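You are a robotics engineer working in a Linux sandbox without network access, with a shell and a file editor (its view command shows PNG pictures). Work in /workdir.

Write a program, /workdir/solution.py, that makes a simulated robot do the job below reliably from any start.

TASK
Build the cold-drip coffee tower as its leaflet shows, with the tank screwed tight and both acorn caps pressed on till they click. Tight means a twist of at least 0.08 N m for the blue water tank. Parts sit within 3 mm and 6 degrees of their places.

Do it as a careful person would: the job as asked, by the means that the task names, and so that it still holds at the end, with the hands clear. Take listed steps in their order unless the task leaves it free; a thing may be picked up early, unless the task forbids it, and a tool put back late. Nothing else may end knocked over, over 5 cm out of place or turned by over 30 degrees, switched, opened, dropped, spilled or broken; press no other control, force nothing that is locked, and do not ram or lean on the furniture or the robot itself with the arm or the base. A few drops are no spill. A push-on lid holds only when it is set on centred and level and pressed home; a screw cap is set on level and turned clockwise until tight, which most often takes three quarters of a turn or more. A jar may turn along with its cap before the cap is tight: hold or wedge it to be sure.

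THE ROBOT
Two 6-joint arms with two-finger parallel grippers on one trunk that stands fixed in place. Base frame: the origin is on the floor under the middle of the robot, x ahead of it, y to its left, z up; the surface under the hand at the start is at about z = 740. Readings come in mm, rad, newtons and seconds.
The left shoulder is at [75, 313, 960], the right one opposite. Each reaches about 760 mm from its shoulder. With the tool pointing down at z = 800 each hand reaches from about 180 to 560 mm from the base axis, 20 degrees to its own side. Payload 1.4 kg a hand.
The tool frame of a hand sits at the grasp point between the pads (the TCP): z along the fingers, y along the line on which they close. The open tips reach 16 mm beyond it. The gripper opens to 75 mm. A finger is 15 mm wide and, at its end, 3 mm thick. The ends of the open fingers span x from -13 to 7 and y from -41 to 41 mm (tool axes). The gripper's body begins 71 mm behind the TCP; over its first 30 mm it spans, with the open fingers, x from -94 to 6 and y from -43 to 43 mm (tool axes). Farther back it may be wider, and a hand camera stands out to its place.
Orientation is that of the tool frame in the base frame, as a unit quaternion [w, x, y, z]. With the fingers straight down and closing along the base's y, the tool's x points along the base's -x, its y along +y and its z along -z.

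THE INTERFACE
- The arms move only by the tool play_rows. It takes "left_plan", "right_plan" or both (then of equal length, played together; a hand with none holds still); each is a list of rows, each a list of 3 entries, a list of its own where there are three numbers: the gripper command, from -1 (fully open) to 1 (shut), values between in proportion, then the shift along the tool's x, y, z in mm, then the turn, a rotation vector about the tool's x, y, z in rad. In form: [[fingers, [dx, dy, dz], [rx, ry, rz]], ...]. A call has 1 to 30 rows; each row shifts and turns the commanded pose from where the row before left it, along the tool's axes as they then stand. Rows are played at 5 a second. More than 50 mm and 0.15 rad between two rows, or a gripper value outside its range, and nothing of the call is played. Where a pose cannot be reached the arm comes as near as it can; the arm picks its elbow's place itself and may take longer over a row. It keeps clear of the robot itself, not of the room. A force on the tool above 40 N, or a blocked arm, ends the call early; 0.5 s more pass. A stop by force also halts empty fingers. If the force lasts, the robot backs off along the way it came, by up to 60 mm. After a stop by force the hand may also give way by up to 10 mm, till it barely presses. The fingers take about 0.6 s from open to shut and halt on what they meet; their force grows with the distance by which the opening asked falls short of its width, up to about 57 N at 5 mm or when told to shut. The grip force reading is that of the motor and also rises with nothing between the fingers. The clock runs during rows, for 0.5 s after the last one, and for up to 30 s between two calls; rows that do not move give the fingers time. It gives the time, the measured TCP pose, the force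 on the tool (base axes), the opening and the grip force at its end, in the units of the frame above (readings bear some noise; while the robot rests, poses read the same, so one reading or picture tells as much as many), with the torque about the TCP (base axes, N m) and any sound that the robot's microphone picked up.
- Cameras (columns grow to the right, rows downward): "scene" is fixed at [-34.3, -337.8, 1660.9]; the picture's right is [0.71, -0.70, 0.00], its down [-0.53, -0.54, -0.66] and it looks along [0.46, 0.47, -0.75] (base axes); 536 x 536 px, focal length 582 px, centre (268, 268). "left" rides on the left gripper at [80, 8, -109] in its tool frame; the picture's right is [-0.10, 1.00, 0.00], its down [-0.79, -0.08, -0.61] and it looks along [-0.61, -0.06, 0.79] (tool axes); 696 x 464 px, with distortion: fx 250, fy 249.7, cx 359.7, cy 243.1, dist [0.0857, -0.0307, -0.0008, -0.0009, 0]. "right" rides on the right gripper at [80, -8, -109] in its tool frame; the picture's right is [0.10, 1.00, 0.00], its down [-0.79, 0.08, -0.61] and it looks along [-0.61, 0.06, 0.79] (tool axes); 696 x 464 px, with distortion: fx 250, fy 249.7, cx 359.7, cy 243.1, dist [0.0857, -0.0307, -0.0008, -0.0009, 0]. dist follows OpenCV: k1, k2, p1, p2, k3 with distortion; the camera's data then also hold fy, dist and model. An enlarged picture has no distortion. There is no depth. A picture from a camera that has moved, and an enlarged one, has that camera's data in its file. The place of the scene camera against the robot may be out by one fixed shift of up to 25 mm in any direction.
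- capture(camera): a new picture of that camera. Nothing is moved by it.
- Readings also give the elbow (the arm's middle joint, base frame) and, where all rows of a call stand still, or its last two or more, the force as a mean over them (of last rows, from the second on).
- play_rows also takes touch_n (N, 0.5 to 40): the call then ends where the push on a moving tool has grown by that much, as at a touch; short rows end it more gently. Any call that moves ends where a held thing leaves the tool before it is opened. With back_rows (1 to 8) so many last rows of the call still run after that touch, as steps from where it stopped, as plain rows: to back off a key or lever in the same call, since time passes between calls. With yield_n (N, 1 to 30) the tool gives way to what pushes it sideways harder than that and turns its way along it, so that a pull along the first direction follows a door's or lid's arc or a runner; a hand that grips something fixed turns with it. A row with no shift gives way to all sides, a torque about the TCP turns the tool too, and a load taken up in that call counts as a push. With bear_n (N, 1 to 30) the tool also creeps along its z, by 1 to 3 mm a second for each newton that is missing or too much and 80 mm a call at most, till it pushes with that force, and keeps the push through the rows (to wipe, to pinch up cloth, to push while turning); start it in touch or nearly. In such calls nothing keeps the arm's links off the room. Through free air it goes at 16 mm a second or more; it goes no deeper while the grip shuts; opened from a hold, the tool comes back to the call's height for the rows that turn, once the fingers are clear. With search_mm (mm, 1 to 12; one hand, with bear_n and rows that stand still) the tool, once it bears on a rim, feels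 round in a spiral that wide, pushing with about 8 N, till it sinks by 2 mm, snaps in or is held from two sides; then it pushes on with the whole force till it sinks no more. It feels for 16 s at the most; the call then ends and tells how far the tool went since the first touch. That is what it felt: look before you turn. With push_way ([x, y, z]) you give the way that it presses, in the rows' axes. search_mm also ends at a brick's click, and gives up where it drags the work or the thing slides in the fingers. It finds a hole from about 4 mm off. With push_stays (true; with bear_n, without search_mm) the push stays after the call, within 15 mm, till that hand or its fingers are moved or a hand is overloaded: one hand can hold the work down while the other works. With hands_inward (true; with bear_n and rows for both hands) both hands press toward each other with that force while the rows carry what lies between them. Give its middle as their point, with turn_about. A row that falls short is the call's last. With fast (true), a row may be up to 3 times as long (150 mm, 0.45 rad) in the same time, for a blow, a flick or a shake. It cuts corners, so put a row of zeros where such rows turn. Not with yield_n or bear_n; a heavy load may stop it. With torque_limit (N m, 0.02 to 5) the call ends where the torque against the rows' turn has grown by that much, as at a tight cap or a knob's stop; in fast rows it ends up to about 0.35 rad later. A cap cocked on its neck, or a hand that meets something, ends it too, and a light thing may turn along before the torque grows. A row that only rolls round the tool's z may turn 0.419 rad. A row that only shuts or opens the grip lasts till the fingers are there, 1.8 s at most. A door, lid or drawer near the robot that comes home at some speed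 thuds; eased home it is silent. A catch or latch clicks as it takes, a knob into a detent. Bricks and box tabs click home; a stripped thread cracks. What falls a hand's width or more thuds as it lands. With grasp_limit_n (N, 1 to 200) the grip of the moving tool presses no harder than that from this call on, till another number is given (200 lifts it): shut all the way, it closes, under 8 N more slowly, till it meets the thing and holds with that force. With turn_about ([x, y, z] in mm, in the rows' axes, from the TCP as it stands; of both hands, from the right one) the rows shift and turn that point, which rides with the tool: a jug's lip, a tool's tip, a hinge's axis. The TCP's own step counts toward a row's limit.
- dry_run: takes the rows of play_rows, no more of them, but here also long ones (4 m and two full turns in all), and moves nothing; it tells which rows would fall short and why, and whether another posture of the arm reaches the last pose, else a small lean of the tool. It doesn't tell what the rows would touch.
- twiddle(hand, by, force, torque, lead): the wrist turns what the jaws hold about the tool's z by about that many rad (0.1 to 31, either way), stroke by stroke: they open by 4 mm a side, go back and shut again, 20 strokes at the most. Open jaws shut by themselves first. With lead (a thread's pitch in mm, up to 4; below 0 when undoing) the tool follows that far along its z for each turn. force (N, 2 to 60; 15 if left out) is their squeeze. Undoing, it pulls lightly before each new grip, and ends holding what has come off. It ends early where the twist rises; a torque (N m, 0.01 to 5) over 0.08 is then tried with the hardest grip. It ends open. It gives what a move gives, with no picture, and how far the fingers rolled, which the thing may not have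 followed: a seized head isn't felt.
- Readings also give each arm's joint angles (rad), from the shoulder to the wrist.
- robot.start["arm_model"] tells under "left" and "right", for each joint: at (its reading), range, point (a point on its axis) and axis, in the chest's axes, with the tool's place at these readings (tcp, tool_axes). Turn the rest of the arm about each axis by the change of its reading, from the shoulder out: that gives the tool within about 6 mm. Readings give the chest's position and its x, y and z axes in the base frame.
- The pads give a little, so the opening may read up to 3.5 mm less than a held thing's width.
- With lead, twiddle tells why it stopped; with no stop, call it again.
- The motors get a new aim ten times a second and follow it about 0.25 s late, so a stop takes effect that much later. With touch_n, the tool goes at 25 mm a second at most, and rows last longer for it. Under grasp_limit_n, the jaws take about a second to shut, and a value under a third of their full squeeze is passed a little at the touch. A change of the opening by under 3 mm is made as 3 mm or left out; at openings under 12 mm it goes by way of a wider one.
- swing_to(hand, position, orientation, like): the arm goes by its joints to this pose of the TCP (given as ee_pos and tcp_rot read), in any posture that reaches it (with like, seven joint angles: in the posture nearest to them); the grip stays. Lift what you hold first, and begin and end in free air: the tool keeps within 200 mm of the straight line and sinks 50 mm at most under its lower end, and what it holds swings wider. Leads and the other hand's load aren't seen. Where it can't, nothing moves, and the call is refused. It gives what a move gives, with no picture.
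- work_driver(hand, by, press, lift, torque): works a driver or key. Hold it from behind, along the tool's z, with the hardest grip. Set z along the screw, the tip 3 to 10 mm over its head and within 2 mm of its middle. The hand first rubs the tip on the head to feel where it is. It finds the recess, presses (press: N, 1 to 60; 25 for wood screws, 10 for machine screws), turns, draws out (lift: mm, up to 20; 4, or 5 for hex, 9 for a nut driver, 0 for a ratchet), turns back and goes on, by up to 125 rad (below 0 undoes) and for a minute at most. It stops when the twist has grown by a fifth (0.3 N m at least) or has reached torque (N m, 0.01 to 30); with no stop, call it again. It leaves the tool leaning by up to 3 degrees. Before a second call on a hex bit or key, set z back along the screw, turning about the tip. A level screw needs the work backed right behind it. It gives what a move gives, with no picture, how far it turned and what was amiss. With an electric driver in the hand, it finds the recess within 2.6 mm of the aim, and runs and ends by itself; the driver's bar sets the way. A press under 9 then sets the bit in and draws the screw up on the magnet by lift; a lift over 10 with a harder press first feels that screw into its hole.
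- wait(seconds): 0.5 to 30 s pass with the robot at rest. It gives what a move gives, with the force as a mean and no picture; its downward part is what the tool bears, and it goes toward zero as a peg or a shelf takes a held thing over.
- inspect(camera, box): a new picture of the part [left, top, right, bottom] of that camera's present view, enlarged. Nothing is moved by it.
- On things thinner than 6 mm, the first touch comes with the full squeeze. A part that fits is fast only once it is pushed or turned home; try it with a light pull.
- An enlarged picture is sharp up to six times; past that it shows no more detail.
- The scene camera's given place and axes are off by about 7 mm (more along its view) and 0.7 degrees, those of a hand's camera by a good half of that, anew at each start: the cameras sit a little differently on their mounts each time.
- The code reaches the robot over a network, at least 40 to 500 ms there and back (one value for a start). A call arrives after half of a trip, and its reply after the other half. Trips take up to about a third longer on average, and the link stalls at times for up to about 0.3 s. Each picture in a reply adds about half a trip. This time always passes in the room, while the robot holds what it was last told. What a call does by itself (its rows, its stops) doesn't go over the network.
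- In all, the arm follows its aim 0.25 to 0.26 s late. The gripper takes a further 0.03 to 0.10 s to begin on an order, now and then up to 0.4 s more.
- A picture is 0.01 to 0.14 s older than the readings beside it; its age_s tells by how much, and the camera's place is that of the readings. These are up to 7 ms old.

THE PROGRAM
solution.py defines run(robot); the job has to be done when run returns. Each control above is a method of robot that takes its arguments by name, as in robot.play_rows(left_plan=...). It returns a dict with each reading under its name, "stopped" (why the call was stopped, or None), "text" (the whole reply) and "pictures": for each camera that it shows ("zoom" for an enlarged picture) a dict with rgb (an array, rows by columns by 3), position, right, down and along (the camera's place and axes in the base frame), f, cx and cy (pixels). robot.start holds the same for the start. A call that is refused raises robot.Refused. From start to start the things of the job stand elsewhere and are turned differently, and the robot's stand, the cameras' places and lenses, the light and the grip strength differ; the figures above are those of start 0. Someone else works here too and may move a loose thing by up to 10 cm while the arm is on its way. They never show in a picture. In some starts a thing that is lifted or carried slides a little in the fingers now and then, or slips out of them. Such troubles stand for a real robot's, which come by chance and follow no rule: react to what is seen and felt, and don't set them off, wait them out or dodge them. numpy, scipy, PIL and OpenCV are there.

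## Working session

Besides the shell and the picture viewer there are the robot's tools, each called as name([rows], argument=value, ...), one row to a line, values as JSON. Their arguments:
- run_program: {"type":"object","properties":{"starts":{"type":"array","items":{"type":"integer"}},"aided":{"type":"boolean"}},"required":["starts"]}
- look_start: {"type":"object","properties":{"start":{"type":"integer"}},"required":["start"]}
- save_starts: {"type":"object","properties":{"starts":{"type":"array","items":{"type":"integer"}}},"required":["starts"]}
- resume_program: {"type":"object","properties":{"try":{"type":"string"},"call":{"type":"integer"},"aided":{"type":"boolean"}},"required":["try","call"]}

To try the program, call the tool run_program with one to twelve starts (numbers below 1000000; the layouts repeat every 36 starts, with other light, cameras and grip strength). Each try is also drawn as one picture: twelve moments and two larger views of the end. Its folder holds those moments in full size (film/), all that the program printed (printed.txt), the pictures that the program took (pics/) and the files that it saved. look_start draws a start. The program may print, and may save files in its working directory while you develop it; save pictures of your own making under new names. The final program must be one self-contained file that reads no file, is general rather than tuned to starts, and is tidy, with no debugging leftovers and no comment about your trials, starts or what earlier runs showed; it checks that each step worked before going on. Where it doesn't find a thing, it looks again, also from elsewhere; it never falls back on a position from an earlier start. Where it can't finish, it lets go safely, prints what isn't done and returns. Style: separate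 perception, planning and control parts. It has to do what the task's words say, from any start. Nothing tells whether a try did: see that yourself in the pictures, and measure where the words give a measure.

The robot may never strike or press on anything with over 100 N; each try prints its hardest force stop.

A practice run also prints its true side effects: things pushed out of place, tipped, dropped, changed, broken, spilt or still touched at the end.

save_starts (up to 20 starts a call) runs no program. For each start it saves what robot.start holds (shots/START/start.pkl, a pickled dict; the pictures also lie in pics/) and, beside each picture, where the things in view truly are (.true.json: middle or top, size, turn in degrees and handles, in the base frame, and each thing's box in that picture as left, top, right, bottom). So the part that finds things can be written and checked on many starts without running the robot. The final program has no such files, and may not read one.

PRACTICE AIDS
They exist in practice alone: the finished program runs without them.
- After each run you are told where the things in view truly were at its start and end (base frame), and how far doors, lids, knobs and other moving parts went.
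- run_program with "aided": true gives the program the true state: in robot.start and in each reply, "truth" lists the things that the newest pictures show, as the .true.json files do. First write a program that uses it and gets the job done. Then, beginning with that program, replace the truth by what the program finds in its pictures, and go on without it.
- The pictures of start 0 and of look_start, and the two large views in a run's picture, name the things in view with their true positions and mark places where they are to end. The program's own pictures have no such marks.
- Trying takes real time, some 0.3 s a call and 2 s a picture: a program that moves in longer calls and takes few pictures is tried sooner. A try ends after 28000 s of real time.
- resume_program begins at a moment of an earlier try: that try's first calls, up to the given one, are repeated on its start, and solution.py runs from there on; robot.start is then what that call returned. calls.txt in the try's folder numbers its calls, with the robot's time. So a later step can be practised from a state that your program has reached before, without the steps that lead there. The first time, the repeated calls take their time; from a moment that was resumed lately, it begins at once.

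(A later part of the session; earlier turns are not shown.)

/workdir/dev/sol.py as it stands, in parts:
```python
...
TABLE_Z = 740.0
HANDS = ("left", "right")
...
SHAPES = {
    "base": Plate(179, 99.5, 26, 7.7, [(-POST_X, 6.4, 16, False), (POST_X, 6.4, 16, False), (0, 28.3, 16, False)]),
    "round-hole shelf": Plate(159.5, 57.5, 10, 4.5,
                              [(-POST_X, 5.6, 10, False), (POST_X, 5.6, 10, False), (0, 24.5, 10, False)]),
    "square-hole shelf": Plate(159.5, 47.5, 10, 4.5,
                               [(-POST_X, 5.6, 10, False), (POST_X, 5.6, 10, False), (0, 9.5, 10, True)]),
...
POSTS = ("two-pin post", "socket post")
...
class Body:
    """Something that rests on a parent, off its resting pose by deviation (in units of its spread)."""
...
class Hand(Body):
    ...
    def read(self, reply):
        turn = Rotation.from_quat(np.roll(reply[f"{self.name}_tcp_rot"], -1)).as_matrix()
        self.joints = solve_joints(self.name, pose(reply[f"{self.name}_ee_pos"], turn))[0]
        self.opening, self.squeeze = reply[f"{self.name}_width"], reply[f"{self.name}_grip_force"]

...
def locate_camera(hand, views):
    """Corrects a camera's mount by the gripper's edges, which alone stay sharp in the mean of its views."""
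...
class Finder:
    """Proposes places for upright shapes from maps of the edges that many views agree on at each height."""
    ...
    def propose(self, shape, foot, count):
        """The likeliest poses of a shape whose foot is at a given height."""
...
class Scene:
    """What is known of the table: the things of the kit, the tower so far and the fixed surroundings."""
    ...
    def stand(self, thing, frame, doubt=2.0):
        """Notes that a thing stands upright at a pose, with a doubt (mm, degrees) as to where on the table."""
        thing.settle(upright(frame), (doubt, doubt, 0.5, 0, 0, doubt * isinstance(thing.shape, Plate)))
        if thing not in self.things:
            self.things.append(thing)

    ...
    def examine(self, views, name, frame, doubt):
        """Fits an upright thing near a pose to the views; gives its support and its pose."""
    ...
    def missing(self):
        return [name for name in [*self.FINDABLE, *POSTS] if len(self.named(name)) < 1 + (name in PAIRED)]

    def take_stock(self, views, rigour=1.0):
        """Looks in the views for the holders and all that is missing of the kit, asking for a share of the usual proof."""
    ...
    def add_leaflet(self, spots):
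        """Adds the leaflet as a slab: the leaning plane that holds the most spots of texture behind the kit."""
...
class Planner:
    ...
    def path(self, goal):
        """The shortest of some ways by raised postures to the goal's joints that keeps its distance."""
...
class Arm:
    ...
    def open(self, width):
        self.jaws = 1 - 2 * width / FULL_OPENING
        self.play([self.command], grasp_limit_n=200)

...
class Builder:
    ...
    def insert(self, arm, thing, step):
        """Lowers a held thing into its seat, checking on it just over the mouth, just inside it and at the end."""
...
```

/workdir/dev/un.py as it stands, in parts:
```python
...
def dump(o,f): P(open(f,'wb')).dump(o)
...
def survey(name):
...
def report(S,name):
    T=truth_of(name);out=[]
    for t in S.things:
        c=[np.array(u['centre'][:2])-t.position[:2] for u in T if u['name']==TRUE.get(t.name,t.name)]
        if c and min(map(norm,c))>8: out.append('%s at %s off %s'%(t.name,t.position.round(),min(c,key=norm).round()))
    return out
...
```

View /workdir/runs/103_start61/film.png

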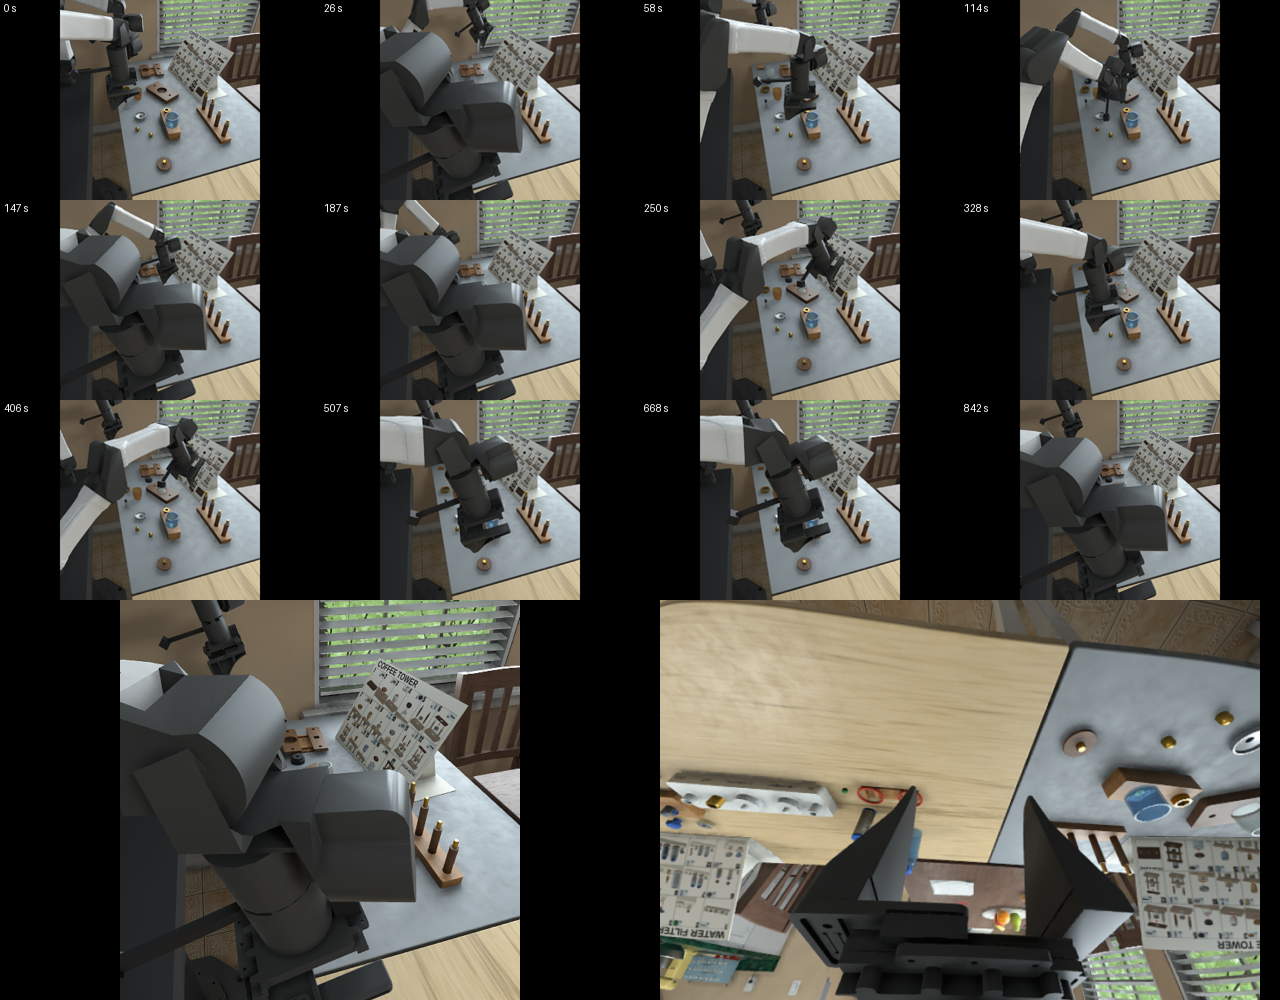

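```bash
cd /workdir && cat tmp/m.py && cat dev/lib0.py | head -70 && sed -n 148,185p runs/103_start61/calls.txt | cut -c1-100 && cat src/40_perception.py src/43_finder.py
```

```text
import sys; sys.path.insert(0,'/workdir/dev')
from un import *
I=[]
for a in sys.argv[1:]:
    r,n=a.split(':');im=cv2.resize(cv2.imread(file_of(r,int(n))[:-4]+'png'),(464,309));cv2.putText(im,a,(5,15),0,0.5,(0,255,255),1);I.append(im)
while len(I)%3: I.append(I[0]*0)
cv2.imwrite('/workdir/tmp/v.jpg',np.vstack([np.hstack(I[i:i+3]) for i in range(0,len(I),3)]))
import numpy as np, pickle, time
from scipy.spatial.transform import Rotation as Rot
np.set_printoptions(precision=3,suppress=True,linewidth=200)
SIDE={'left':1,'right':-1}
def rv(v): return Rot.from_rotvec(v).as_matrix()
def vr(R): return Rot.from_matrix(R).as_rotvec()
def pose(R,t):
    T=np.eye(4);T[:3,:3]=R;T[:3,3]=t;return T
def inv(T): return pose(T[:3,:3].T,-T[:3,:3].T@T[:3,3])
R0=np.array([[0,0,1.],[0,1,0],[-1,0,0]])
LO=np.array([-2.583,-1.535,0.035,-1.535,0.035,-2.059]);HI=np.array([3.019,2.059,3.054,1.535,3.106,2.059])
def fk(hand,q):
    s=SIDE[hand]
    a=q[1]+q[2];b=a+q[3]
    r=20+264*np.sin(q[1])+245*np.sin(a)-60*np.cos(a)+74.05*np.sin(b)
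    z=264*np.cos(q[1])+245*np.cos(a)+60*np.sin(a)+74.05*np.cos(b)
    Y=rv([0,0,-s*q[0]])
    R=Y@rv([0,b-np.pi/2,0])@rv([0,0,s*(q[4]-np.pi/2)])@rv([-s*q[5],0,0])@R0
    return pose(R,np.array([60,300*s,960])+Y@[r,0,z]+R@[44,0,166.3])
def ik(hand,T):
    s=SIDE[hand];R=T[:3,:3]
    W=T[:3,3]-R@[44,0,166.3]-[60,300*s,960]
    yaw=np.arctan2(W[1],W[0])
    M=rv([0,0,-yaw])@R@R0.T
    p,y,x=Rot.from_matrix(M).as_euler('YZX')
    b=p+np.pi/2
    r=np.hypot(W[0],W[1])-20-74.05*np.sin(b);z=W[2]-74.05*np.cos(b)
    L=np.hypot(245,60);d=np.hypot(r,z)
    c=(d*d-264**2-L*L)/(2*264*L)
    if abs(c)>1: return None
    e=np.arccos(c)
    q2=np.arctan2(r,z)-np.arctan2(L*np.sin(e),264+L*c)
    q3=e+np.arctan2(60,245)
    q=np.array([-s*yaw,q2,q3,b-q2-q3,np.pi/2+s*y,-s*x])
    if (q<LO).any() or (q>HI).any(): return None
    return q
def tool(p,tilt=0,az=0,roll=0):
    t,a,r=np.radians([tilt,az,roll])
    return pose(rv([0,0,a])@rv([0,-t,0])@np.diag([-1.,1,-1])@rv([0,0,r]),p)
def readpose(r,h):
    q=r[h+'_tcp_rot'];return pose(Rot.from_quat(list(q[1:])+[q[0]]).as_matrix(),r[h+'_ee_pos'])
def readq(r,h): return np.delete(r[h+'_joint angles'],2)
def campose(p): return pose(np.array([p['right'],p['down'],p['along']]).T,p['position'])
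class Rec:
    def __init__(s,robot):
        s._r=robot;s.start=robot.start;s.Refused=robot.Refused;s.f=open('log.pkl','wb');s.tag=None
        s._put('start',{},robot.start)
    def _put(s,name,kw,r):
        r=dict(r);r['pictures']={c:{k:v for k,v in p.items() if k!='rgb'} for c,p in r.get('pictures',{}).items()}
        pickle.dump(dict(name=name,kw=kw,r=r,tag=s.tag),s.f);s.f.flush()
    def __getattr__(s,name):
        def f(**kw):
            r=getattr(s._r,name)(**kw);s._put(name,kw,r);return r
        return f
def load(run):
    import glob
    out=[]
    with open(run+'/log.pkl','rb') as f:
        while True:
            try: out.append(pickle.load(f))
            except EOFError: break
    pics=[p for p in sorted(glob.glob(run+'/pics/*.png'),key=lambda p:int(p.split('/')[-1].split('_')[0])) if not p.split('/')[-1].startswith('000_')]
    i=0
    for e in out[1:]:
        for c,p in e['r']['pictures'].items():
            if i<len(pics): p['file']=pics[i]
            i+=1
    return out
class Arm:
    def __init__(s,robot,h):
148 186.7 s play_rows
149 186.8 s inspect
150 190.4 s play_rows
151 191.9 s wait
152 192.9 s play_rows
153 194.5 s wait
154 195.3 s play_rows
155 196.1 s swing_to
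156 198.8 s play_rows
157 198.8 s inspect
158 201.0 s play_rows
159 201.1 s inspect
160 203.3 s play_rows
161 203.4 s inspect
162 207.1 s play_rows
163 207.2 s inspect
164 209.8 s play_rows
165 209.9 s inspect
166 212.6 s play_rows
167 212.6 s inspect
168 215.2 s play_rows
169 215.3 s inspect
170 217.7 s play_rows
171 217.8 s inspect
172 220.3 s play_rows
173 220.3 s inspect
174 222.9 s play_rows
175 223.0 s inspect
176 227.1 s play_rows
177 227.1 s inspect
178 229.7 s play_rows
179 229.8 s inspect
180 231.9 s play_rows
181 234.2 s play_rows
182 234.2 s inspect
183 236.4 s play_rows
184 236.5 s inspect
185 238.4 s play_rows


# ======================================================================================
# Perception: bodies with uncertain poses, fitted to the edges in the hand cameras' pictures
# ======================================================================================

class Body:
    """Something that rests on a parent, off its resting pose by deviation (in units of its spread)."""

    def __init__(self, name="", shape=None):
        self.name, self.shape = name, shape
        self.parent, self.rest, self.spread, self.deviation = None, np.eye(4), np.zeros((6, 6)), np.zeros(6)

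    def settle(self, frame, spread, parent=None, axes=None):
        """Rests it at a pose; the spread (3 in mm, 3 in degrees) holds in its own axes, or in those given."""
        self.parent, self.deviation = parent, np.zeros(6)
        self.rest = inverse(parent.pose) @ frame if parent else frame
        self.spread = np.diag(np.multiply(spread, [1, 1, 1, DEG, DEG, DEG]))
        if axes is not None:
            self.spread = adjoint(inverse(frame) @ axes) @ self.spread

    @property
    def pose(self):
        step = self.spread @ self.deviation
        local = self.rest @ pose(step[:3], step[3:])
        return self.parent.pose @ local if self.parent else local

    @property
    def position(self):
        return self.pose[:3, 3]

    def twists(self):
        """The twist about the base origin that each unit of deviation gives."""
        return adjoint(self.pose) @ self.spread

    def lineage(self):
        return [self] + (self.parent.lineage() if self.parent else [])


class Hand(Body):
    """Where a tool truly is: on its stand, by the joint readings plus their offsets, sag under weight and play."""
    PLAY = np.array([0.12, 0.08, 0.08, 0.13, 0.13, 0.13]) * DEG
    WEIGHT_CENTRE = (-35.0, 0.0, -100.0)
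    MOST_ELBOW_ERROR = 9.6 * DEG

    def __init__(self, name, start):
        super().__init__(name)
        self.spread = np.diag(self.PLAY)
        self.stand, self.offsets, self.sag, self.lens = np.zeros(6), np.zeros(6), np.zeros(6), 1.0
        self.read(start)
        picture = start["pictures"][name]
        axes = Rotation.from_matrix(np.c_[picture["right"], picture["down"], picture["along"]]).as_matrix()
        self.mount = inverse(forward(name, self.joints)) @ pose(picture["position"], axes)

    def read(self, reply):
        turn = Rotation.from_quat(np.roll(reply[f"{self.name}_tcp_rot"], -1)).as_matrix()
        self.joints = solve_joints(self.name, pose(reply[f"{self.name}_ee_pos"], turn))[0]
        self.opening, self.squeeze = reply[f"{self.name}_width"], reply[f"{self.name}_grip_force"]

    def levers(self, joints):
        """The lever (m) of the gripper's weight about each joint."""
        tool, points, axes = chain(self.name, joints)
        return np.cross(apply(tool, self.WEIGHT_CENTRE) - points, axes)[:, 2] / 1000

    def error(self, joints):
        """True joint angles less read ones."""
        return self.offsets + self.sag * self.levers(joints) + self.spread @ self.deviation

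    @property
    def true_joints(self):
        return self.joints + self.error(self.joints)

    def lengthwise(self, joints):
        """How far each shift and turn of the stand moves the shoulder along a nearly straight arm."""
        pitch, yaw = joints[1] + (joints[2] - STRAIGHT_ELBOW) / 2, -SIDE[self.name] * joints[0]
        x, y, z = np.sin(pitch) * np.cos(yaw), np.sin(pitch) * np.sin(yaw), np.cos(pitch)
        return np.array([x, y, z, *(SHOULDER[self.name] @ [[0, -z, y], [z, 0, -x], [-y, x, 0]])])

    def share(self, joints, way=1):
        """How much of the stand's shift and turn holds at read joints (way 1) or true ones (-1); less as the arm stretches."""
        shift = way * self.lengthwise(joints) @ self.stand
        bends = np.maximum(joints[2] - STRAIGHT_ELBOW - np.array([0, np.sign(shift) * self.MOST_ELBOW_ERROR]), 0)
        most = (UPPER_ARM + FOREARM_SPAN) * np.ptp(np.cos(bends / 2))
        return most / abs(shift) if abs(shift) > most else 1.0

    def footing(self, joints, way=1):
        return pose(*(self.share(joints, way) * self.stand).reshape(2, 3))

    def stand_twists(self):
        """How the tool moves with each shift and turn of its stand."""
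        share, lengthwise = self.share(self.joints), self.lengthwise(self.joints)
        return share * (np.eye(6) - np.outer(self.stand, lengthwise) / (lengthwise @ self.stand)) if share < 1 else np.eye(6)

    @property
    def pose(self):
        return self.footing(self.joints) @ forward(self.name, self.true_joints)

    def joint_twists(self):
        _, points, axes = chain(self.name, self.true_joints)
        return adjoint(self.footing(self.joints)) @ np.vstack([np.cross(points, axes).T, axes.T])

    def twists(self):
        return self.joint_twists() @ self.spread

    def jacobian(self, point):
        """How a point that rides with the tool moves with the joints."""
        twists = self.joint_twists()
        return twists[:3] + np.cross(twists[3:].T, apply(self.pose, point)).T

    def pieces(self, opening):
        """The gripper's solids in tool axes."""
        fingers = [(piece, pose((0, side * opening / 2, 0))) for side in FINGERS for piece in FINGERS[side]]
        return fingers + [(piece, np.eye(4)) for piece in PALM] + [(CAMERA_CASE, self.mount)]

    def solids(self):
        """The solids of the gripper and of the arm's links."""
        tool, points, axes = chain(self.name, self.true_joints)
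        ways = unit(np.diff(points[1:5], axis=0))
        links = [pose(point, np.c_[way, axes[1], np.cross(way, axes[1])]) for point, way in zip(points[1:], ways)]
        pieces = [(shape, tool @ frame) for shape, frame in self.pieces(self.opening)]
        footing = self.footing(self.joints)
        return [(shape, footing @ frame) for shape, frame in [*pieces, *zip(LINKS, links)]]

    def joints_for(self, tool):
        """The readings at which the tool truly has a pose, and the room that they leave to the arm's limits."""
        true_joints, true_room = solve_joints(self.name, tool)
        joints, room = solve_joints(self.name, inverse(self.footing(true_joints, -1)) @ tool)
        joints = joints - self.error(joints - self.error(joints))
        return joints, min(room, true_room, *(joints - JOINT_LOW), *(JOINT_HIGH - joints))

    def toward(self, first, last):
        """The farthest pose on the way from one pose to another that the arm reaches."""
        tools = (blend(first, last, share) for share in (1, 0.85, 0.7, 0.55, 0.4))
        return next((tool for tool in tools if self.joints_for(tool)[1] > 0.035), first)

    def at(self, joints, opening=None):
        """A copy of this hand in another posture."""
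        other = copy.copy(self)
        other.joints, other.opening = joints, self.opening if opening is None else opening
        return other


class View:
    """An undistorted picture from the camera on a hand."""

    def __init__(self, picture, hand):
        self.image, self.hand, self.nominal_focal = np.ascontiguousarray(picture["rgb"]), hand, picture["f"]
        self.centre = np.array([picture["cx"], picture["cy"]]) - 0.5
        self.size = np.array(self.image.shape[1::-1])

    @property
    def focal(self):
        return self.nominal_focal * self.hand.lens

    @property
    def camera(self):
        return self.hand.pose @ self.hand.mount

    def rays(self, pixels):
        return np.c_[(pixels - self.centre) / self.focal, np.ones(len(pixels))]

    def free_of_gripper(self):
        """A mask of the pixels that the hand's own gripper doesn't cover."""
        mask = np.ones(self.image.shape[:2], np.uint8)
        for shape, frame in self.hand.pieces(self.hand.opening):
            local = apply(inverse(self.hand.mount) @ frame, shape.skin)
            local = local[local[:, 2] > 10]
            if len(local):
                outline = cv2.convexHull((local[:, :2] / local[:, 2:] * self.focal + self.centre).astype(np.int32))
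                cv2.fillConvexPoly(mask, outline, 0)
        return cv2.erode(mask, np.ones((9, 9), np.uint8))


class Finder:
    """Proposes places for upright shapes from maps of the edges that many views agree on at each height."""
    CELL, LEVEL = 1.25, 3.0

    def __init__(self, views, low, high):
        self.views, self.low = views, np.array(low, float)
        self.size = tuple(int(span / self.CELL) for span in np.subtract(high, low))
        self.masks = [view.free_of_gripper() for view in views]
        self.maps = {}

    def edge_map(self, level):
        if level not in self.maps:
            total, weight = 0.0, 0.3
            for view, mask in zip(self.views, self.masks):
                camera = inverse(view.camera)
                lens = np.array([[view.focal, 0, view.centre[0]], [0, view.focal, view.centre[1]], [0, 0, 1]])
                warp = lens @ np.c_[camera[:3, :2] * self.CELL, apply(camera, [*self.low, level * self.LEVEL])]
                image, seen = (cv2.warpPerspective(source, warp, self.size, flags=cv2.INTER_LINEAR | cv2.WARP_INVERSE_MAP)
                               for source in (view.image, mask))
                eye = view.camera[:3, 3] - [*self.low, level * self.LEVEL]
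                x, y = (((np.arange(self.size[k]) * self.CELL - eye[k]) / eye[2]).astype(np.float32) for k in (0, 1))
                share = cv2.erode(seen, np.ones((7, 7), np.uint8)) / (1 + (x ** 2 + y[:, None] ** 2) ** 2)
                total = total + edge_field(image, 2 * Outline.FAINTEST) * share[..., None]
                weight = weight + share
            self.maps[level] = (total / weight[..., None]).astype(np.float16)
        return self.maps[level].astype(np.float32)

    def merits(self, rows):
        """For each cell, how well the edge rows (point and tangent about the origin) lie on the maps there."""
        half = int(np.abs(rows[:, :2]).max() / self.CELL) + 2
        levels, total = np.rint(rows[:, 2] / self.LEVEL), 0.0
        for level in np.unique(levels):
            some = rows[levels == level]
            stamp = np.zeros((2 * half + 1, 2 * half + 1, 2), np.float32)
            cells = np.rint(some[:, :2] / self.CELL).astype(int) + half
            np.add.at(stamp, (cells[:, 1], cells[:, 0]), -doubled(some[:, 3:5]))
            total = total + cv2.matchTemplate(cv2.copyMakeBorder(self.edge_map(level), *[half] * 4, 0), stamp, cv2.TM_CCORR)
        return total / len(rows)

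    def propose(self, shape, foot, count):
        """The likeliest poses of a shape whose foot is at a given height."""
        rows = shape.top_edges(self.CELL)
        best, yaws = np.full(self.size[::-1], -1.0), np.zeros(self.size[::-1])
        for yaw in np.arange(0, np.pi, 3.5 / shape.radius) if isinstance(shape, Plate) else [0.0]:
            frame = pose(foot * UP, yaw * UP)
            merits = self.merits(np.c_[apply(frame, rows[:, :3]), rows[:, 3:] @ frame[:3, :3].T])
            yaws[merits > best] = yaw
            best = np.maximum(best, merits)
        frames = []
        for _ in range(count):
            cell = cv2.minMaxLoc(best)[3]
            frames.append(pose([*(self.low + np.multiply(cell, self.CELL)), foot], yaws[cell[::-1]] * UP))
            cv2.circle(best, cell, 5, -1, -1)
        return frames
```

```bash
cd /workdir && cat dev/un.py && python3 tmp/m.py 103_start61:149 103_start61:157 103_start61:159 103_start61:161 103_start61:171 103_start61:177 103_start58:42 103_start58:43 103_start58:70 103_start58:73 103_start58:67 103_start58:40
```

```text
"""offline views of unaided runs"""
import sys,os,glob,json; sys.path.insert(0,'/workdir/dev')
from data import *
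import sol
class P(pickle.Pickler):
    def persistent_id(s,o): return next((k for k,v in SHAPES.items() if v is o),None) if hasattr(o,'skin') else None
class U(pickle.Unpickler):
    def persistent_load(s,k): return SHAPES[k]
def dump(o,f): P(open(f,'wb')).dump(o)
def undump(f): return U(open(f,'rb')).load()
def start_of(name): return lib0.load('/workdir/runs/'+name)[0]['r'] if os.path.exists('/workdir/runs/'+name+'/out.txt') or int(name[:3])<99 else pickle.load(open('/workdir/shots/%s/start.pkl'%name.split('start')[1],'rb'))
def truth_of(name):
    T={}
    for f in glob.glob('/workdir/shots/%d/pics/*.true.json'%(int(name.split('start')[1])%36)):
        j=json.load(open(f))
        for t in (j['things'] if isinstance(j,dict) else j): T[(t['name'],*t['centre'])]=t
    return list(T.values())
def files(name): return sorted(glob.glob('/workdir/runs/%s/pics/*_zoom.json'%name),key=lambda f:int(os.path.basename(f).split('_')[0]))
def cam(p): return pose(p['position'],Rotation.from_matrix(np.c_[p['right'],p['down'],p['along']]).as_matrix())
def load(f): p=json.load(open(f));p['rgb']=cv2.imread(f[:-4]+'png')[...,::-1];return p
def joints_of(p,n,nominal): return solve_joints(n,cam(p)@inverse(nominal[n]))[0]
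def survey(name):
    cache='/workdir/dev/ucache_%s.pkl'%name
    if os.path.exists(cache): return undump(cache)
    st=start_of(name);hands={n:Hand(n,st) for n in HANDS};nominal={n:h.mount for n,h in hands.items()};F=files(name);wide,near=[],[]
    for i in range(20):
        n=HANDS[i//10];a,b=load(F[2*i]),load(F[2*i+1]);hands[n].joints=joints_of(a,n,nominal);posture=copy.copy(hands[n])
        wide.append(View(a,posture));near.append(View(b,posture))
        if i%10==9: locate_camera(hands[n],wide[-10:])
    spots=Calibration(list(hands.values()),wide).solve()
    dump((hands,near,spots,nominal),cache);return hands,near,spots,nominal
def report(S,name):
    T=truth_of(name);out=[]
    for t in S.things:
        c=[np.array(u['centre'][:2])-t.position[:2] for u in T if u['name']==TRUE.get(t.name,t.name)]
        if c and min(map(norm,c))>8: out.append('%s at %s off %s'%(t.name,t.position.round(),min(c,key=norm).round()))
    return out
if __name__=='__main__':
    for name in sys.argv[1:]:
        hands,near,spots,nominal=survey(name);S=Scene(hands);S.add_leaflet(spots);old=Scene.examine;log={}
        def ex(self,views,n,frame,doubt):
            r=old(self,views,n,frame,doubt);log.setdefault(n,[]).append(r[0]);return r
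        Scene.examine=ex;S.take_stock(near);Scene.examine=old
        print(name,S.missing(),report(S,name),' '.join('%s %.2f'%(n[:3],max(v)/S.FINDABLE[n][1]) for n,v in log.items() if n in S.FINDABLE and max(v)<1.3*S.FINDABLE[n][1]),flush=True)
        if not {'cork pad','block','valve','round-hole shelf','square-hole shelf'}&set(S.missing()): S.add_holders()
        pickle.dump(S,open('/workdir/tmp/scene%s.pkl'%name.split('start')[1],'wb'))
def file_of(name,call):
    C=[int(l.split()[0]) for l in open('/workdir/runs/%s/calls.txt'%name) if 'inspect' in l];F=files(name)
    assert len(C)==len(F),(len(C),len(F));return F[C.index(call)]
```

View /workdir/tmp/v.jpg

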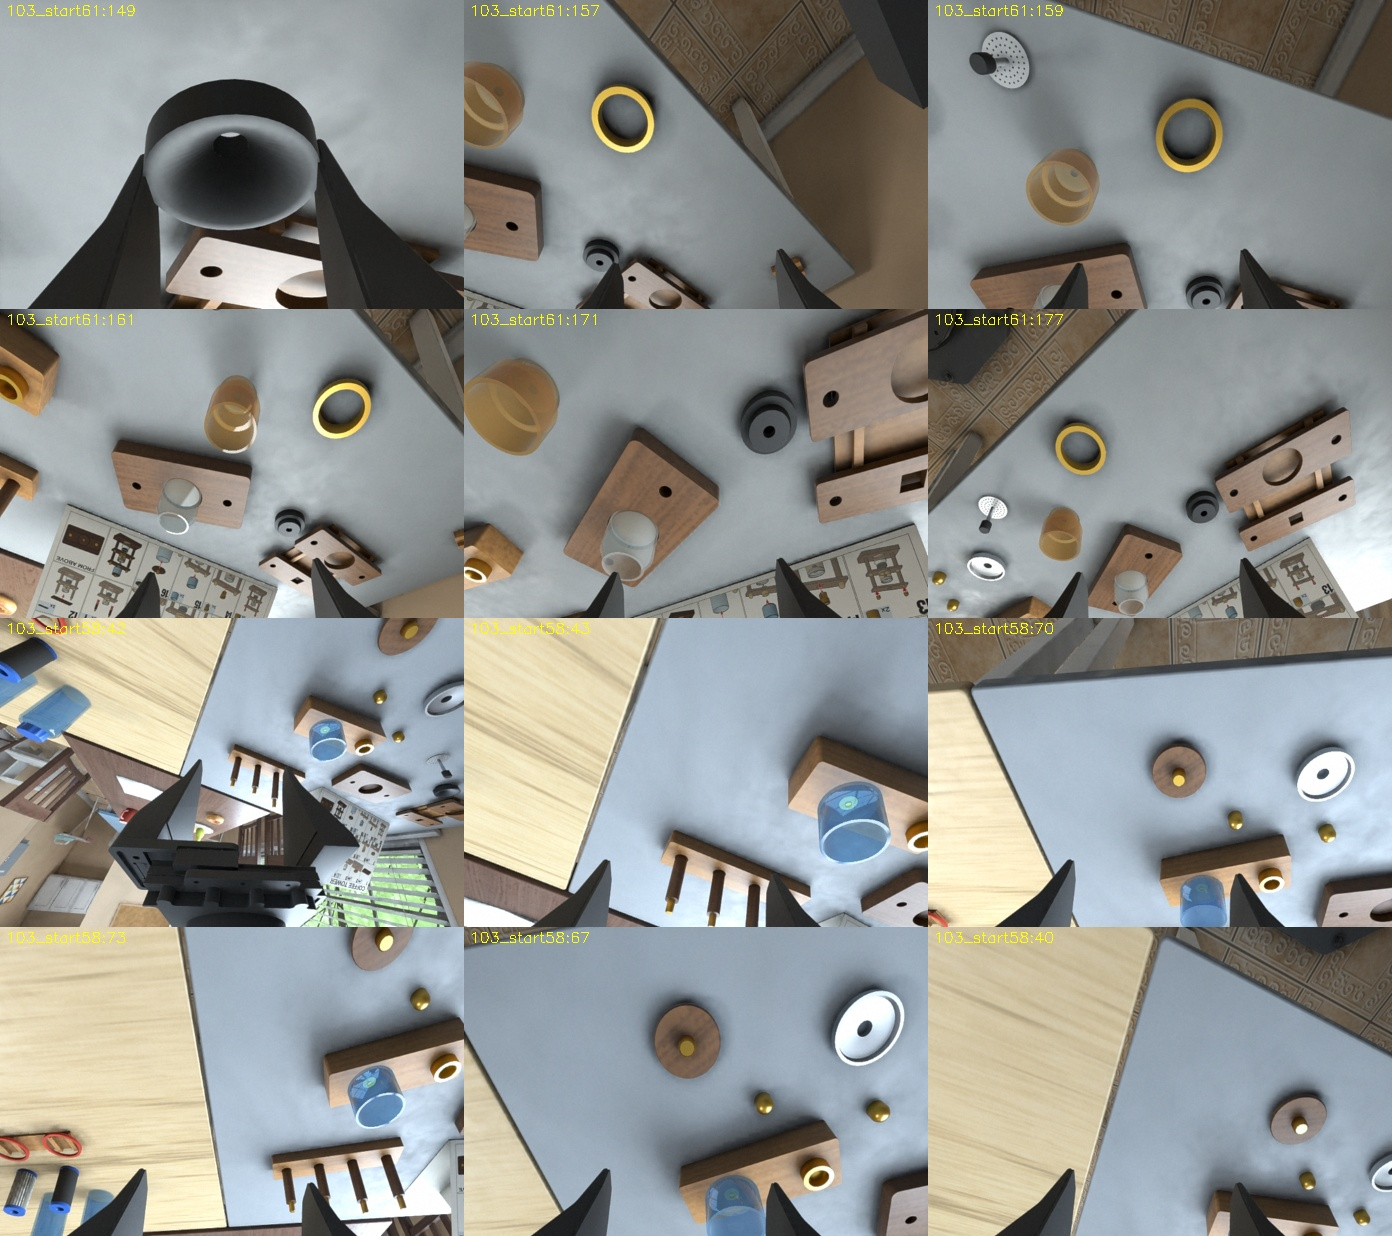

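```bash
cd /workdir && python3 - <<'EOF'
s=open('dev/un.py').read()
s=s.replace("""    for i in range(20):
        n=HANDS[i//10];""","""    K=12 if int(name[:3])>=103 else 10
    for i in range(2*K):
        n=HANDS[i//K];""").replace("if i%10==9: locate_camera(hands[n],wide[-10:])","if i%K==K-1: locate_camera(hands[n],wide[-K:])")
open('dev/un.py','w').write(s)
EOF
cat > tmp/f58.py <<'EOF'
import sys; sys.path.insert(0,'/workdir/dev')
from un import *
name='103_start58'
hands,near,spots,nominal=survey(name);S=Scene(hands);S.add_leaflet(spots);old=Scene.examine
def ex(self,views,n,frame,doubt):
    r=old(self,views,n,frame,doubt)
    if n not in POSTS: print(n,frame[:3,3].round(),'->',r[1][:3,3].round(),'%.2f'%r[0])
    return r
Scene.examine=ex;S.take_stock(near)
print(S.missing(),report(S,name))
EOF
python3 tmp/f58.py | head -80; cat src/41_fit.py
```

```text
base [568. 196. 740.] -> [567. 196. 740.] 0.69
base [545. 194. 740.] -> [546. 193. 740.] 0.24
base [566. 202. 740.] -> [566. 202. 740.] 0.33
round-hole shelf [481. 490. 752.] -> [482. 490. 752.] 0.66
round-hole shelf [475. 489. 752.] -> [475. 489. 752.] 0.26
round-hole shelf [575. 506. 752.] -> [575. 506. 752.] 0.22
square-hole shelf [574. 506. 752.] -> [574. 506. 752.] 0.73
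square-hole shelf [575. 500. 752.] -> [575. 501. 752.] 0.48
square-hole shelf [572. 516. 752.] -> [573. 516. 752.] 0.44
rack [690. -74. 740.] -> [690. -74. 740.] 0.70
rack [689. -65. 740.] -> [689. -64. 740.] 0.54
rack [691. -82. 740.] -> [691. -83. 740.] 0.54
block [490. -49. 740.] -> [490. -49. 740.] 0.57
block [492. -60. 740.] -> [493. -60. 740.] 0.35
block [486. -32. 740.] -> [486. -33. 740.] 0.34
cork pad [360. 628. 752.] -> [360. 628. 752.] 0.33
cork pad [380. 301. 752.] -> [381. 301. 752.] 0.32
cork pad [ 354. -105.  752.] -> [ 354. -105.  752.] 0.21
cork pad [ 359. -105.  740.] -> [ 358. -105.  740.] 0.45
cork pad [364. 632. 740.] -> [364. 633. 740.] 0.24
cork pad [381. 302. 740.] -> [381. 303. 740.] 0.19
carafe [332. 495. 740.] -> [333. 495. 740.] 0.39
carafe [344. 221. 740.] -> [344. 221. 740.] 0.13
carafe [340. 215. 740.] -> [340. 215. 740.] 0.12
funnel [460. 346. 740.] -> [460. 346. 740.] 0.68
funnel [380. 301. 740.] -> [380. 302. 740.] 0.21
funnel [346. 216. 740.] -> [346. 216. 740.] 0.22
collar [381. 301. 740.] -> [382. 302. 740.] 0.69
collar [362.  41. 740.] -> [362.  41. 740.] 0.23
collar [375. 300. 740.] -> [375. 300. 740.] 0.25
cup [348. 215. 740.] -> [348. 215. 740.] 0.57
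cup [348. 610. 740.] -> [348. 610. 740.] 0.15
cup [326. 495. 740.] -> [326. 495. 740.] 0.16
filter [426. 206. 740.] -> [427. 206. 740.] 0.73
filter [379. 300. 740.] -> [378. 300. 740.] 0.15
filter [372. 299. 740.] -> [373. 299. 740.] 0.12
dish [366.  41. 740.] -> [367.  42. 740.] 0.69
dish [378. 301. 740.] -> [378. 301. 740.] 0.21
dish [384. 304. 740.] -> [384. 304. 740.] 0.19
valve [478.   5. 749.] -> [478.   5. 749.] 0.75
valve [484.   4. 749.] -> [483.   4. 749.] 0.20
valve [479.  11. 749.] -> [479.  11. 749.] 0.17
tank [498. -78. 770.] -> [497. -78. 770.] 0.69
tank [331. 596. 770.] -> [331. 596. 770.] 0.12
tank [332. 590. 770.] -> [332. 590. 770.] 0.11
lid [ 358. -104.  740.] -> [ 357. -104.  740.] 0.67
lid [362. 631. 740.] -> [362. 631. 740.] 0.26
lid [384. 302. 740.] -> [383. 303. 740.] 0.28
acorn cap [442.  71. 740.] -> [442.  71. 740.] 0.78
acorn cap [419. -39. 740.] -> [418. -40. 740.] 0.66
acorn cap [695. 499. 740.] -> [696. 499. 740.] 0.09
acorn cap [ 356. -106.  740.] -> [ 356. -106.  740.] 0.20
acorn cap [685. 382. 740.] -> [684. 382. 740.] 0.15
acorn cap [582. 510. 740.] -> [582. 510. 740.] 0.22
acorn cap [688. 444. 740.] -> [687. 443. 740.] 0.23
acorn cap [686. 389. 740.] -> [687. 388. 740.] 0.20
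['lid'] ['cork pad at [ 358. -105.  740.] off [  2. 733.]']


def edge_field(image, floor):
    """For each pixel the doubled angle of its gradient, as a vector that nears length 1 above the floor."""
    smooth = cv2.GaussianBlur(image.astype(np.float32), (0, 0), 0.7)
    dx, dy = (cv2.Sobel(smooth, -1, x, 1 - x, scale=1 / 8) for x in (1, 0))
    xx, yy, xy = (cv2.transform(product, np.ones((1, 3))) for product in (dx * dx, dy * dy, dx * dy))
    power = xx + yy
    power += cv2.GaussianBlur(power, (0, 0), 2.5) + np.float32(floor ** 2)
    return cv2.merge([(xx - yy) / power, 2 * xy / power])


def doubled(normals):
    return np.c_[normals[:, 0] ** 2 - normals[:, 1] ** 2, 2 * normals[:, 0] * normals[:, 1]].astype(np.float32)


class Outline:
    """Points on those edges of a body that a view should show."""
    MOST_POINTS = 200
    FAINTEST = 1.5

    def __init__(self, view, body, solids):
        self.view, self.body = view, body
        frame, camera = body.pose, view.camera
        eye = apply(inverse(frame), camera[:3, 3])
        rows = body.shape.edges(eye, max(1.2, 3 * norm(eye) / view.focal))
        local = apply(inverse(camera) @ frame, rows[:, :3])
        pixels = local[:, :2] / np.maximum(local[:, 2:], 1e-3) * view.focal + view.centre
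        rows = rows[np.all((pixels > 5) & (pixels < view.size - 6), axis=1)]
        rows = rows[~hidden(apply(frame, rows[:, :3]), camera[:3, 3], solids)]
        self.rows = rows[np.linspace(0, len(rows) - 1, min(len(rows), self.MOST_POINTS)).astype(int)]
        self.tolerance = np.hypot(0.6, 0.2 * view.focal / np.median(norm(local)))

    def project(self, free=()):
        """Pixels and normals of the points, and how the pixels move with the deviations of the free bodies."""
        frame, camera = self.body.pose, inverse(self.view.camera)
        points = apply(frame, self.rows[:, :3])
        local = apply(camera, points)
        slopes = local[:, :2] / local[:, 2:]
        by_shift = (camera[:2, :3] - slopes[..., None] * camera[2, :3]) * self.view.focal / local[:, 2:, None]
        tangents = unit(np.einsum("nij,nj->ni", by_shift, self.rows[:, 3:] @ frame[:3, :3].T))
        twists = np.zeros((6, len(free), 6))
        for index, body in enumerate(free):
            sign = (body in self.body.lineage()) - (body is self.view.hand)
            if sign:
                twists[:, index] = sign * body.twists()
        moves = np.concatenate([by_shift, np.cross(points[:, None], by_shift)], axis=2) @ twists.reshape(6, -1)
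        return slopes * self.view.focal + self.view.centre, tangents[:, ::-1] * [-1, 1], moves

    def offsets(self, pixels, normals, reach):
        """How far (px) along each normal the likeliest edge lies in the picture; infinite where none does."""
        along = np.arange(-int(reach) - 4, int(reach) + 5)
        spots = (pixels[:, None, None] + along[:, None] * normals[:, None, None]
                 + np.arange(-2, 3)[:, None, None] * (normals[:, ::-1] * [1, -1])[:, None, None])
        strips = cv2.remap(self.view.image, spots.reshape(len(pixels), -1, 2).astype(np.float32), None, cv2.INTER_LINEAR,
                           borderMode=cv2.BORDER_REPLICATE).reshape(len(pixels), 5, -1, 3).astype(np.float32)
        strips = (strips[:, :, :-2] + 2 * strips[:, :, 1:-1] + strips[:, :, 2:]) / 4
        profile = strips.mean(axis=1)
        slope = norm(profile[:, 2:] - profile[:, :-2]) / 2
        askew = norm(strips[:, 4] + strips[:, 3] - strips[:, 1] - strips[:, 0])[:, 2:-2] / 6
        before, peak, after, along = slope[:, :-2], slope[:, 1:-1], slope[:, 2:], along[3:-3]
        is_edge = (peak > before) & (peak >= after) & (peak > self.FAINTEST) & (peak > 1.7 * askew)
        merit = is_edge * peak ** 0.7 * np.exp(-1.5 * (along / reach) ** 2)
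        exact = along + (before - after) / 2 / np.minimum(before - 2 * peak + after, -1e-6)
        return np.take_along_axis(np.where(is_edge, exact, np.inf), merit.argmax(axis=1)[:, None], axis=1)[:, 0]

    def matches(self):
        """For each point, whether the picture has an edge there."""
        return np.abs(self.offsets(*self.project()[:2], 3 * self.tolerance)) < 1.2 * self.tolerance


class Fit:
    """Moves the free bodies, within their spreads, till the outlines lie on the pictures' edges."""
    FEWEST_POINTS = 8
    SURE = 0.55

    def __init__(self, free):
        self.free, self.outlines = free, []
        self.information = np.eye(6 * len(free))

    def nudge(self, step):
        for body, part in zip(self.free, step.reshape(-1, 6)):
            body.deviation = body.deviation + part

    def state(self):
        return self.outlines, [(body.spread, body.deviation) for body in self.free]

    def restore(self, state):
        self.outlines = state[0]
        for body, (spread, deviation) in zip(self.free, state[1]):
            body.spread, body.deviation = spread, deviation

    def add(self, views, bodies, solids, search=False):
        outlines = [Outline(view, body, solids) for view in views for body in bodies]
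        outlines = [outline for outline in outlines if len(outline.rows) >= self.FEWEST_POINTS]
        self.outlines = self.outlines + outlines
        if outlines and search:
            self.search(outlines)
            self.refine((4, 3, 2))

    def search(self, outlines):
        """Tries a grid over the four ways in which some outlines are least sure, and takes the best."""
        views = list(dict.fromkeys(outline.view for outline in outlines))
        field = np.hstack([edge_field(view.image, 2 * Outline.FAINTEST) for view in views])
        pixels, normals, moves = map(np.concatenate, zip(*(outline.project(self.free) for outline in outlines)))
        pixels[:, 0] += np.concatenate([[views.index(outline.view) * outline.view.size[0]] * len(outline.rows)
                                        for outline in outlines])
        few = slice(None, None, 1 + len(pixels) // 220)
        pixels, normals, moves = pixels[few], doubled(normals[few]), moves[few]
        root = np.linalg.cholesky(np.linalg.inv(self.information))
        _, sizes, ways = np.linalg.svd((moves @ root).reshape(2 * len(pixels), -1), full_matrices=False)
        sizes, ways = sizes[:4] / np.sqrt(len(pixels)) + 1e-6, ways[:4] @ root.T
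        pitch = next(pitch for pitch in 2.5 * 1.2 ** np.arange(60) if np.prod(2 * (3 * sizes // pitch) + 1) < 5000)
        centres, spans = np.zeros((1, 4)), 3 * sizes
        while pitch > 1.2:
            steps = [np.arange(-(span // pitch), span // pitch + 1) * pitch for span in spans]
            tries = (centres[:, None] + np.stack(np.meshgrid(*steps), axis=-1).reshape(-1, 4) / sizes).reshape(-1, 4)
            spots = pixels + (tries @ (moves @ ways.T).reshape(-1, 4).T).reshape(len(tries), -1, 2)
            found = cv2.remap(cv2.GaussianBlur(field, (0, 0), 0.45 * pitch), spots.astype(np.float32), None, cv2.INTER_LINEAR)
            merit = found.reshape(len(tries), -1) @ normals.ravel() * np.exp(-norm(tries) ** 2 / 40)
            centres, spans, pitch = tries[np.argsort(-merit)[:60]], np.minimum(spans, pitch / 2), pitch / 2
        self.nudge(centres[0] @ ways)

    def search_wider(self, body, views, screens):
        """Seeks a poorly fitted body, with all that rests on it, over a wider range; keeps a clearly better fit."""
        group = list(dict.fromkeys(outline.body for outline in self.outlines if body in outline.body.lineage()))
        support = self.support(*group)
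        if support < self.SURE and self.count(*group) >= 4 * self.FEWEST_POINTS:
            before = self.state()
            self.outlines = [outline for outline in self.outlines if outline.body not in group]
            body.spread = 4 * body.spread
            for member in [body, *group]:
                member.deviation = np.zeros(6)
            self.refine((2,))
            others, information = self.outlines, self.information
            for narrowing in (1, 4):
                self.outlines, self.information = others, narrowing * information
                self.add(views, group, screens(), search=True)
            self.redraw(views, group, screens())
            if self.support(*group) < max(support + 0.1, 0.8 * self.SURE):
                self.restore(before)

    def seek(self, views, groups, screens):
        """Fits groups of bodies, each sought as one; the first group places the cameras, one after the other."""
        bodies = sum(groups, [])
        self.information = np.eye(len(self.information))
        for view in views:
            self.add([view], groups[0], screens(), search=True)
        for group in groups[1:]:
            self.add(views, group, screens(), search=True)
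        self.redraw(views, bodies, screens())
        for body in bodies:
            self.search_wider(body, views, screens)

    def redraw(self, views, bodies, solids):
        """Works out anew which edges the bodies show where they now are, and fits again."""
        self.outlines = [outline for outline in self.outlines if outline.body not in bodies]
        self.add(views, bodies, solids)
        self.refine((4, 3, 2, 2))

    def refine(self, reaches):
        for reach in reaches:
            self.information = np.eye(len(self.information))
            pull = -np.concatenate([body.deviation for body in self.free])
            for outline in self.outlines:
                pixels, normals, moves = outline.project(self.free)
                misses = outline.offsets(pixels, normals, reach * outline.tolerance) / outline.tolerance
                found = np.isfinite(misses)
                rows, misses = np.einsum("ni,nij->nj", normals, moves)[found] / outline.tolerance, misses[found]
                weights = min(1.0, 40 / len(pixels)) / (1 + (2.5 * misses / reach) ** 2)
                self.information += rows.T @ (rows * weights[:, None])
                pull += rows.T @ (misses * weights)
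            self.nudge(np.linalg.solve(self.information, pull))

    def count(self, *bodies):
        return sum(len(outline.rows) for outline in self.outlines if outline.body in bodies)

    def support(self, *bodies, view=None):
        """The share of the bodies' edge points that the pictures, or one of them, bear out; few points count for less."""
        matches = [outline.matches() for outline in self.outlines if outline.body in bodies and view in (None, outline.view)]
        return sum(map(np.sum, matches)) / (sum(map(len, matches)) + self.FEWEST_POINTS)
```

```bash
cd /workdir && for f in runs/*/out.txt; do n=$(grep -c "^STEP" $f); if [ $n -ge 3 ]; then echo -n "$(basename $(dirname $f) | sed s/_start/:/)[$n] "; awk '/^STEP/{s=$0} /TEXT.*held thing left/{printf "<<%s>> ", s}' $f; fi; done | fold -w 220 | head -30
```

```text
010:8[6] 011:1[6] 012:2[15] 012:5[7] 012:8[16] 012:9[8] 015:10[13] 016:0[17] 016:11[13] <<STEP ('square-hole shelf', 0)>> 016:13[5] 016:14[5] 016:17[17] 016:18[9] 016:3[18] 016:4[17] 016:6[5] 016:7[7] 023:0[18] 023:11[18
] 023:13[17] 023:14[17] <<STEP ('carafe', 0)>> 023:17[17] 023:18[18] 023:3[18] 023:4[17] 023:6[18] 023:7[17] <<STEP ('collar', 0)>> 048:0[9] 048:11[9] <<STEP ('socket post', -1)>> 048:13[9] 048:14[6] <<STEP ('square-hole
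 shelf', 0)>> 048:17[9] 048:4[7] <<STEP ('valve', 0)>> 048:47[7] 048:53[9] 048:6[7] 048:7[7] 051:1[18] 051:13[19] <<STEP ('tank', 0)>> 051:14[20] 051:17[13] 051:2[18] 051:4[20] 051:5[8] 051:7[18] 051:8[18] 051:9[13] 053:
36[18] 053:39[18] 053:42[18] 053:46[23] <<STEP ('dish', 0)>> 053:51[18] 053:52[19] 053:54[21] 053:55[26] <<STEP ('round-hole shelf', 0)>> <<STEP ('dish', 0)>> 097:55[6] 098:72[19] 098:73[18] 098:74[18] 098:77[19] 098:80[
19] <<STEP ('dish', 0)>> 098:81[18] 098:84[20] <<STEP ('two-pin post', 1)>> 098:85[18] 098:89[20] 098:90[20] <<STEP ('tank', 0)>> 101:108[10] 101:112[7] 101:118[11] 101:122[4] 101:125[6] 101:21[6] 101:22[10] 101:25[11] 1
```

```bash
cd /workdir && cat > tmp/fs.py <<'EOF'
import sys; sys.path.insert(0,'/workdir/dev')
from un import *
for name in sys.argv[1:]:
    hands,near,spots,nominal=survey(name);S=Scene(hands);finder=Finder(near,(250,-340),(850,730));R={}
    for n,(holder,proof) in S.FINDABLE.items():
        R[n]=[]
        for foot in sorted({holder,0},reverse=True):
            if foot==0 and holder and n.endswith('shelf'): continue
            R[n]+=[(*S.examine(near,n,f,3),foot) for f in finder.propose(SHAPES[n],TABLE_Z+foot,8 if n=='acorn cap' else 4)]
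        if isinstance(SHAPES[n],Plate): S.stand(Body(n,SHAPES[n]),max(R[n],key=lambda o:o[0])[1])
    pickle.dump(R,open('tmp/fs_%s.pkl'%name,'wb'))
EOF
export OMP_NUM_THREADS=1 OPENBLAS_NUM_THREADS=1; time (python3 tmp/fs.py $(ls runs | grep ^103_ | head -6) & python3 tmp/fs.py $(ls runs | grep ^103_ | tail -6); wait)
```

```text
real	8m34.888s
user	16m9.925s
sys	0m16.037s
```

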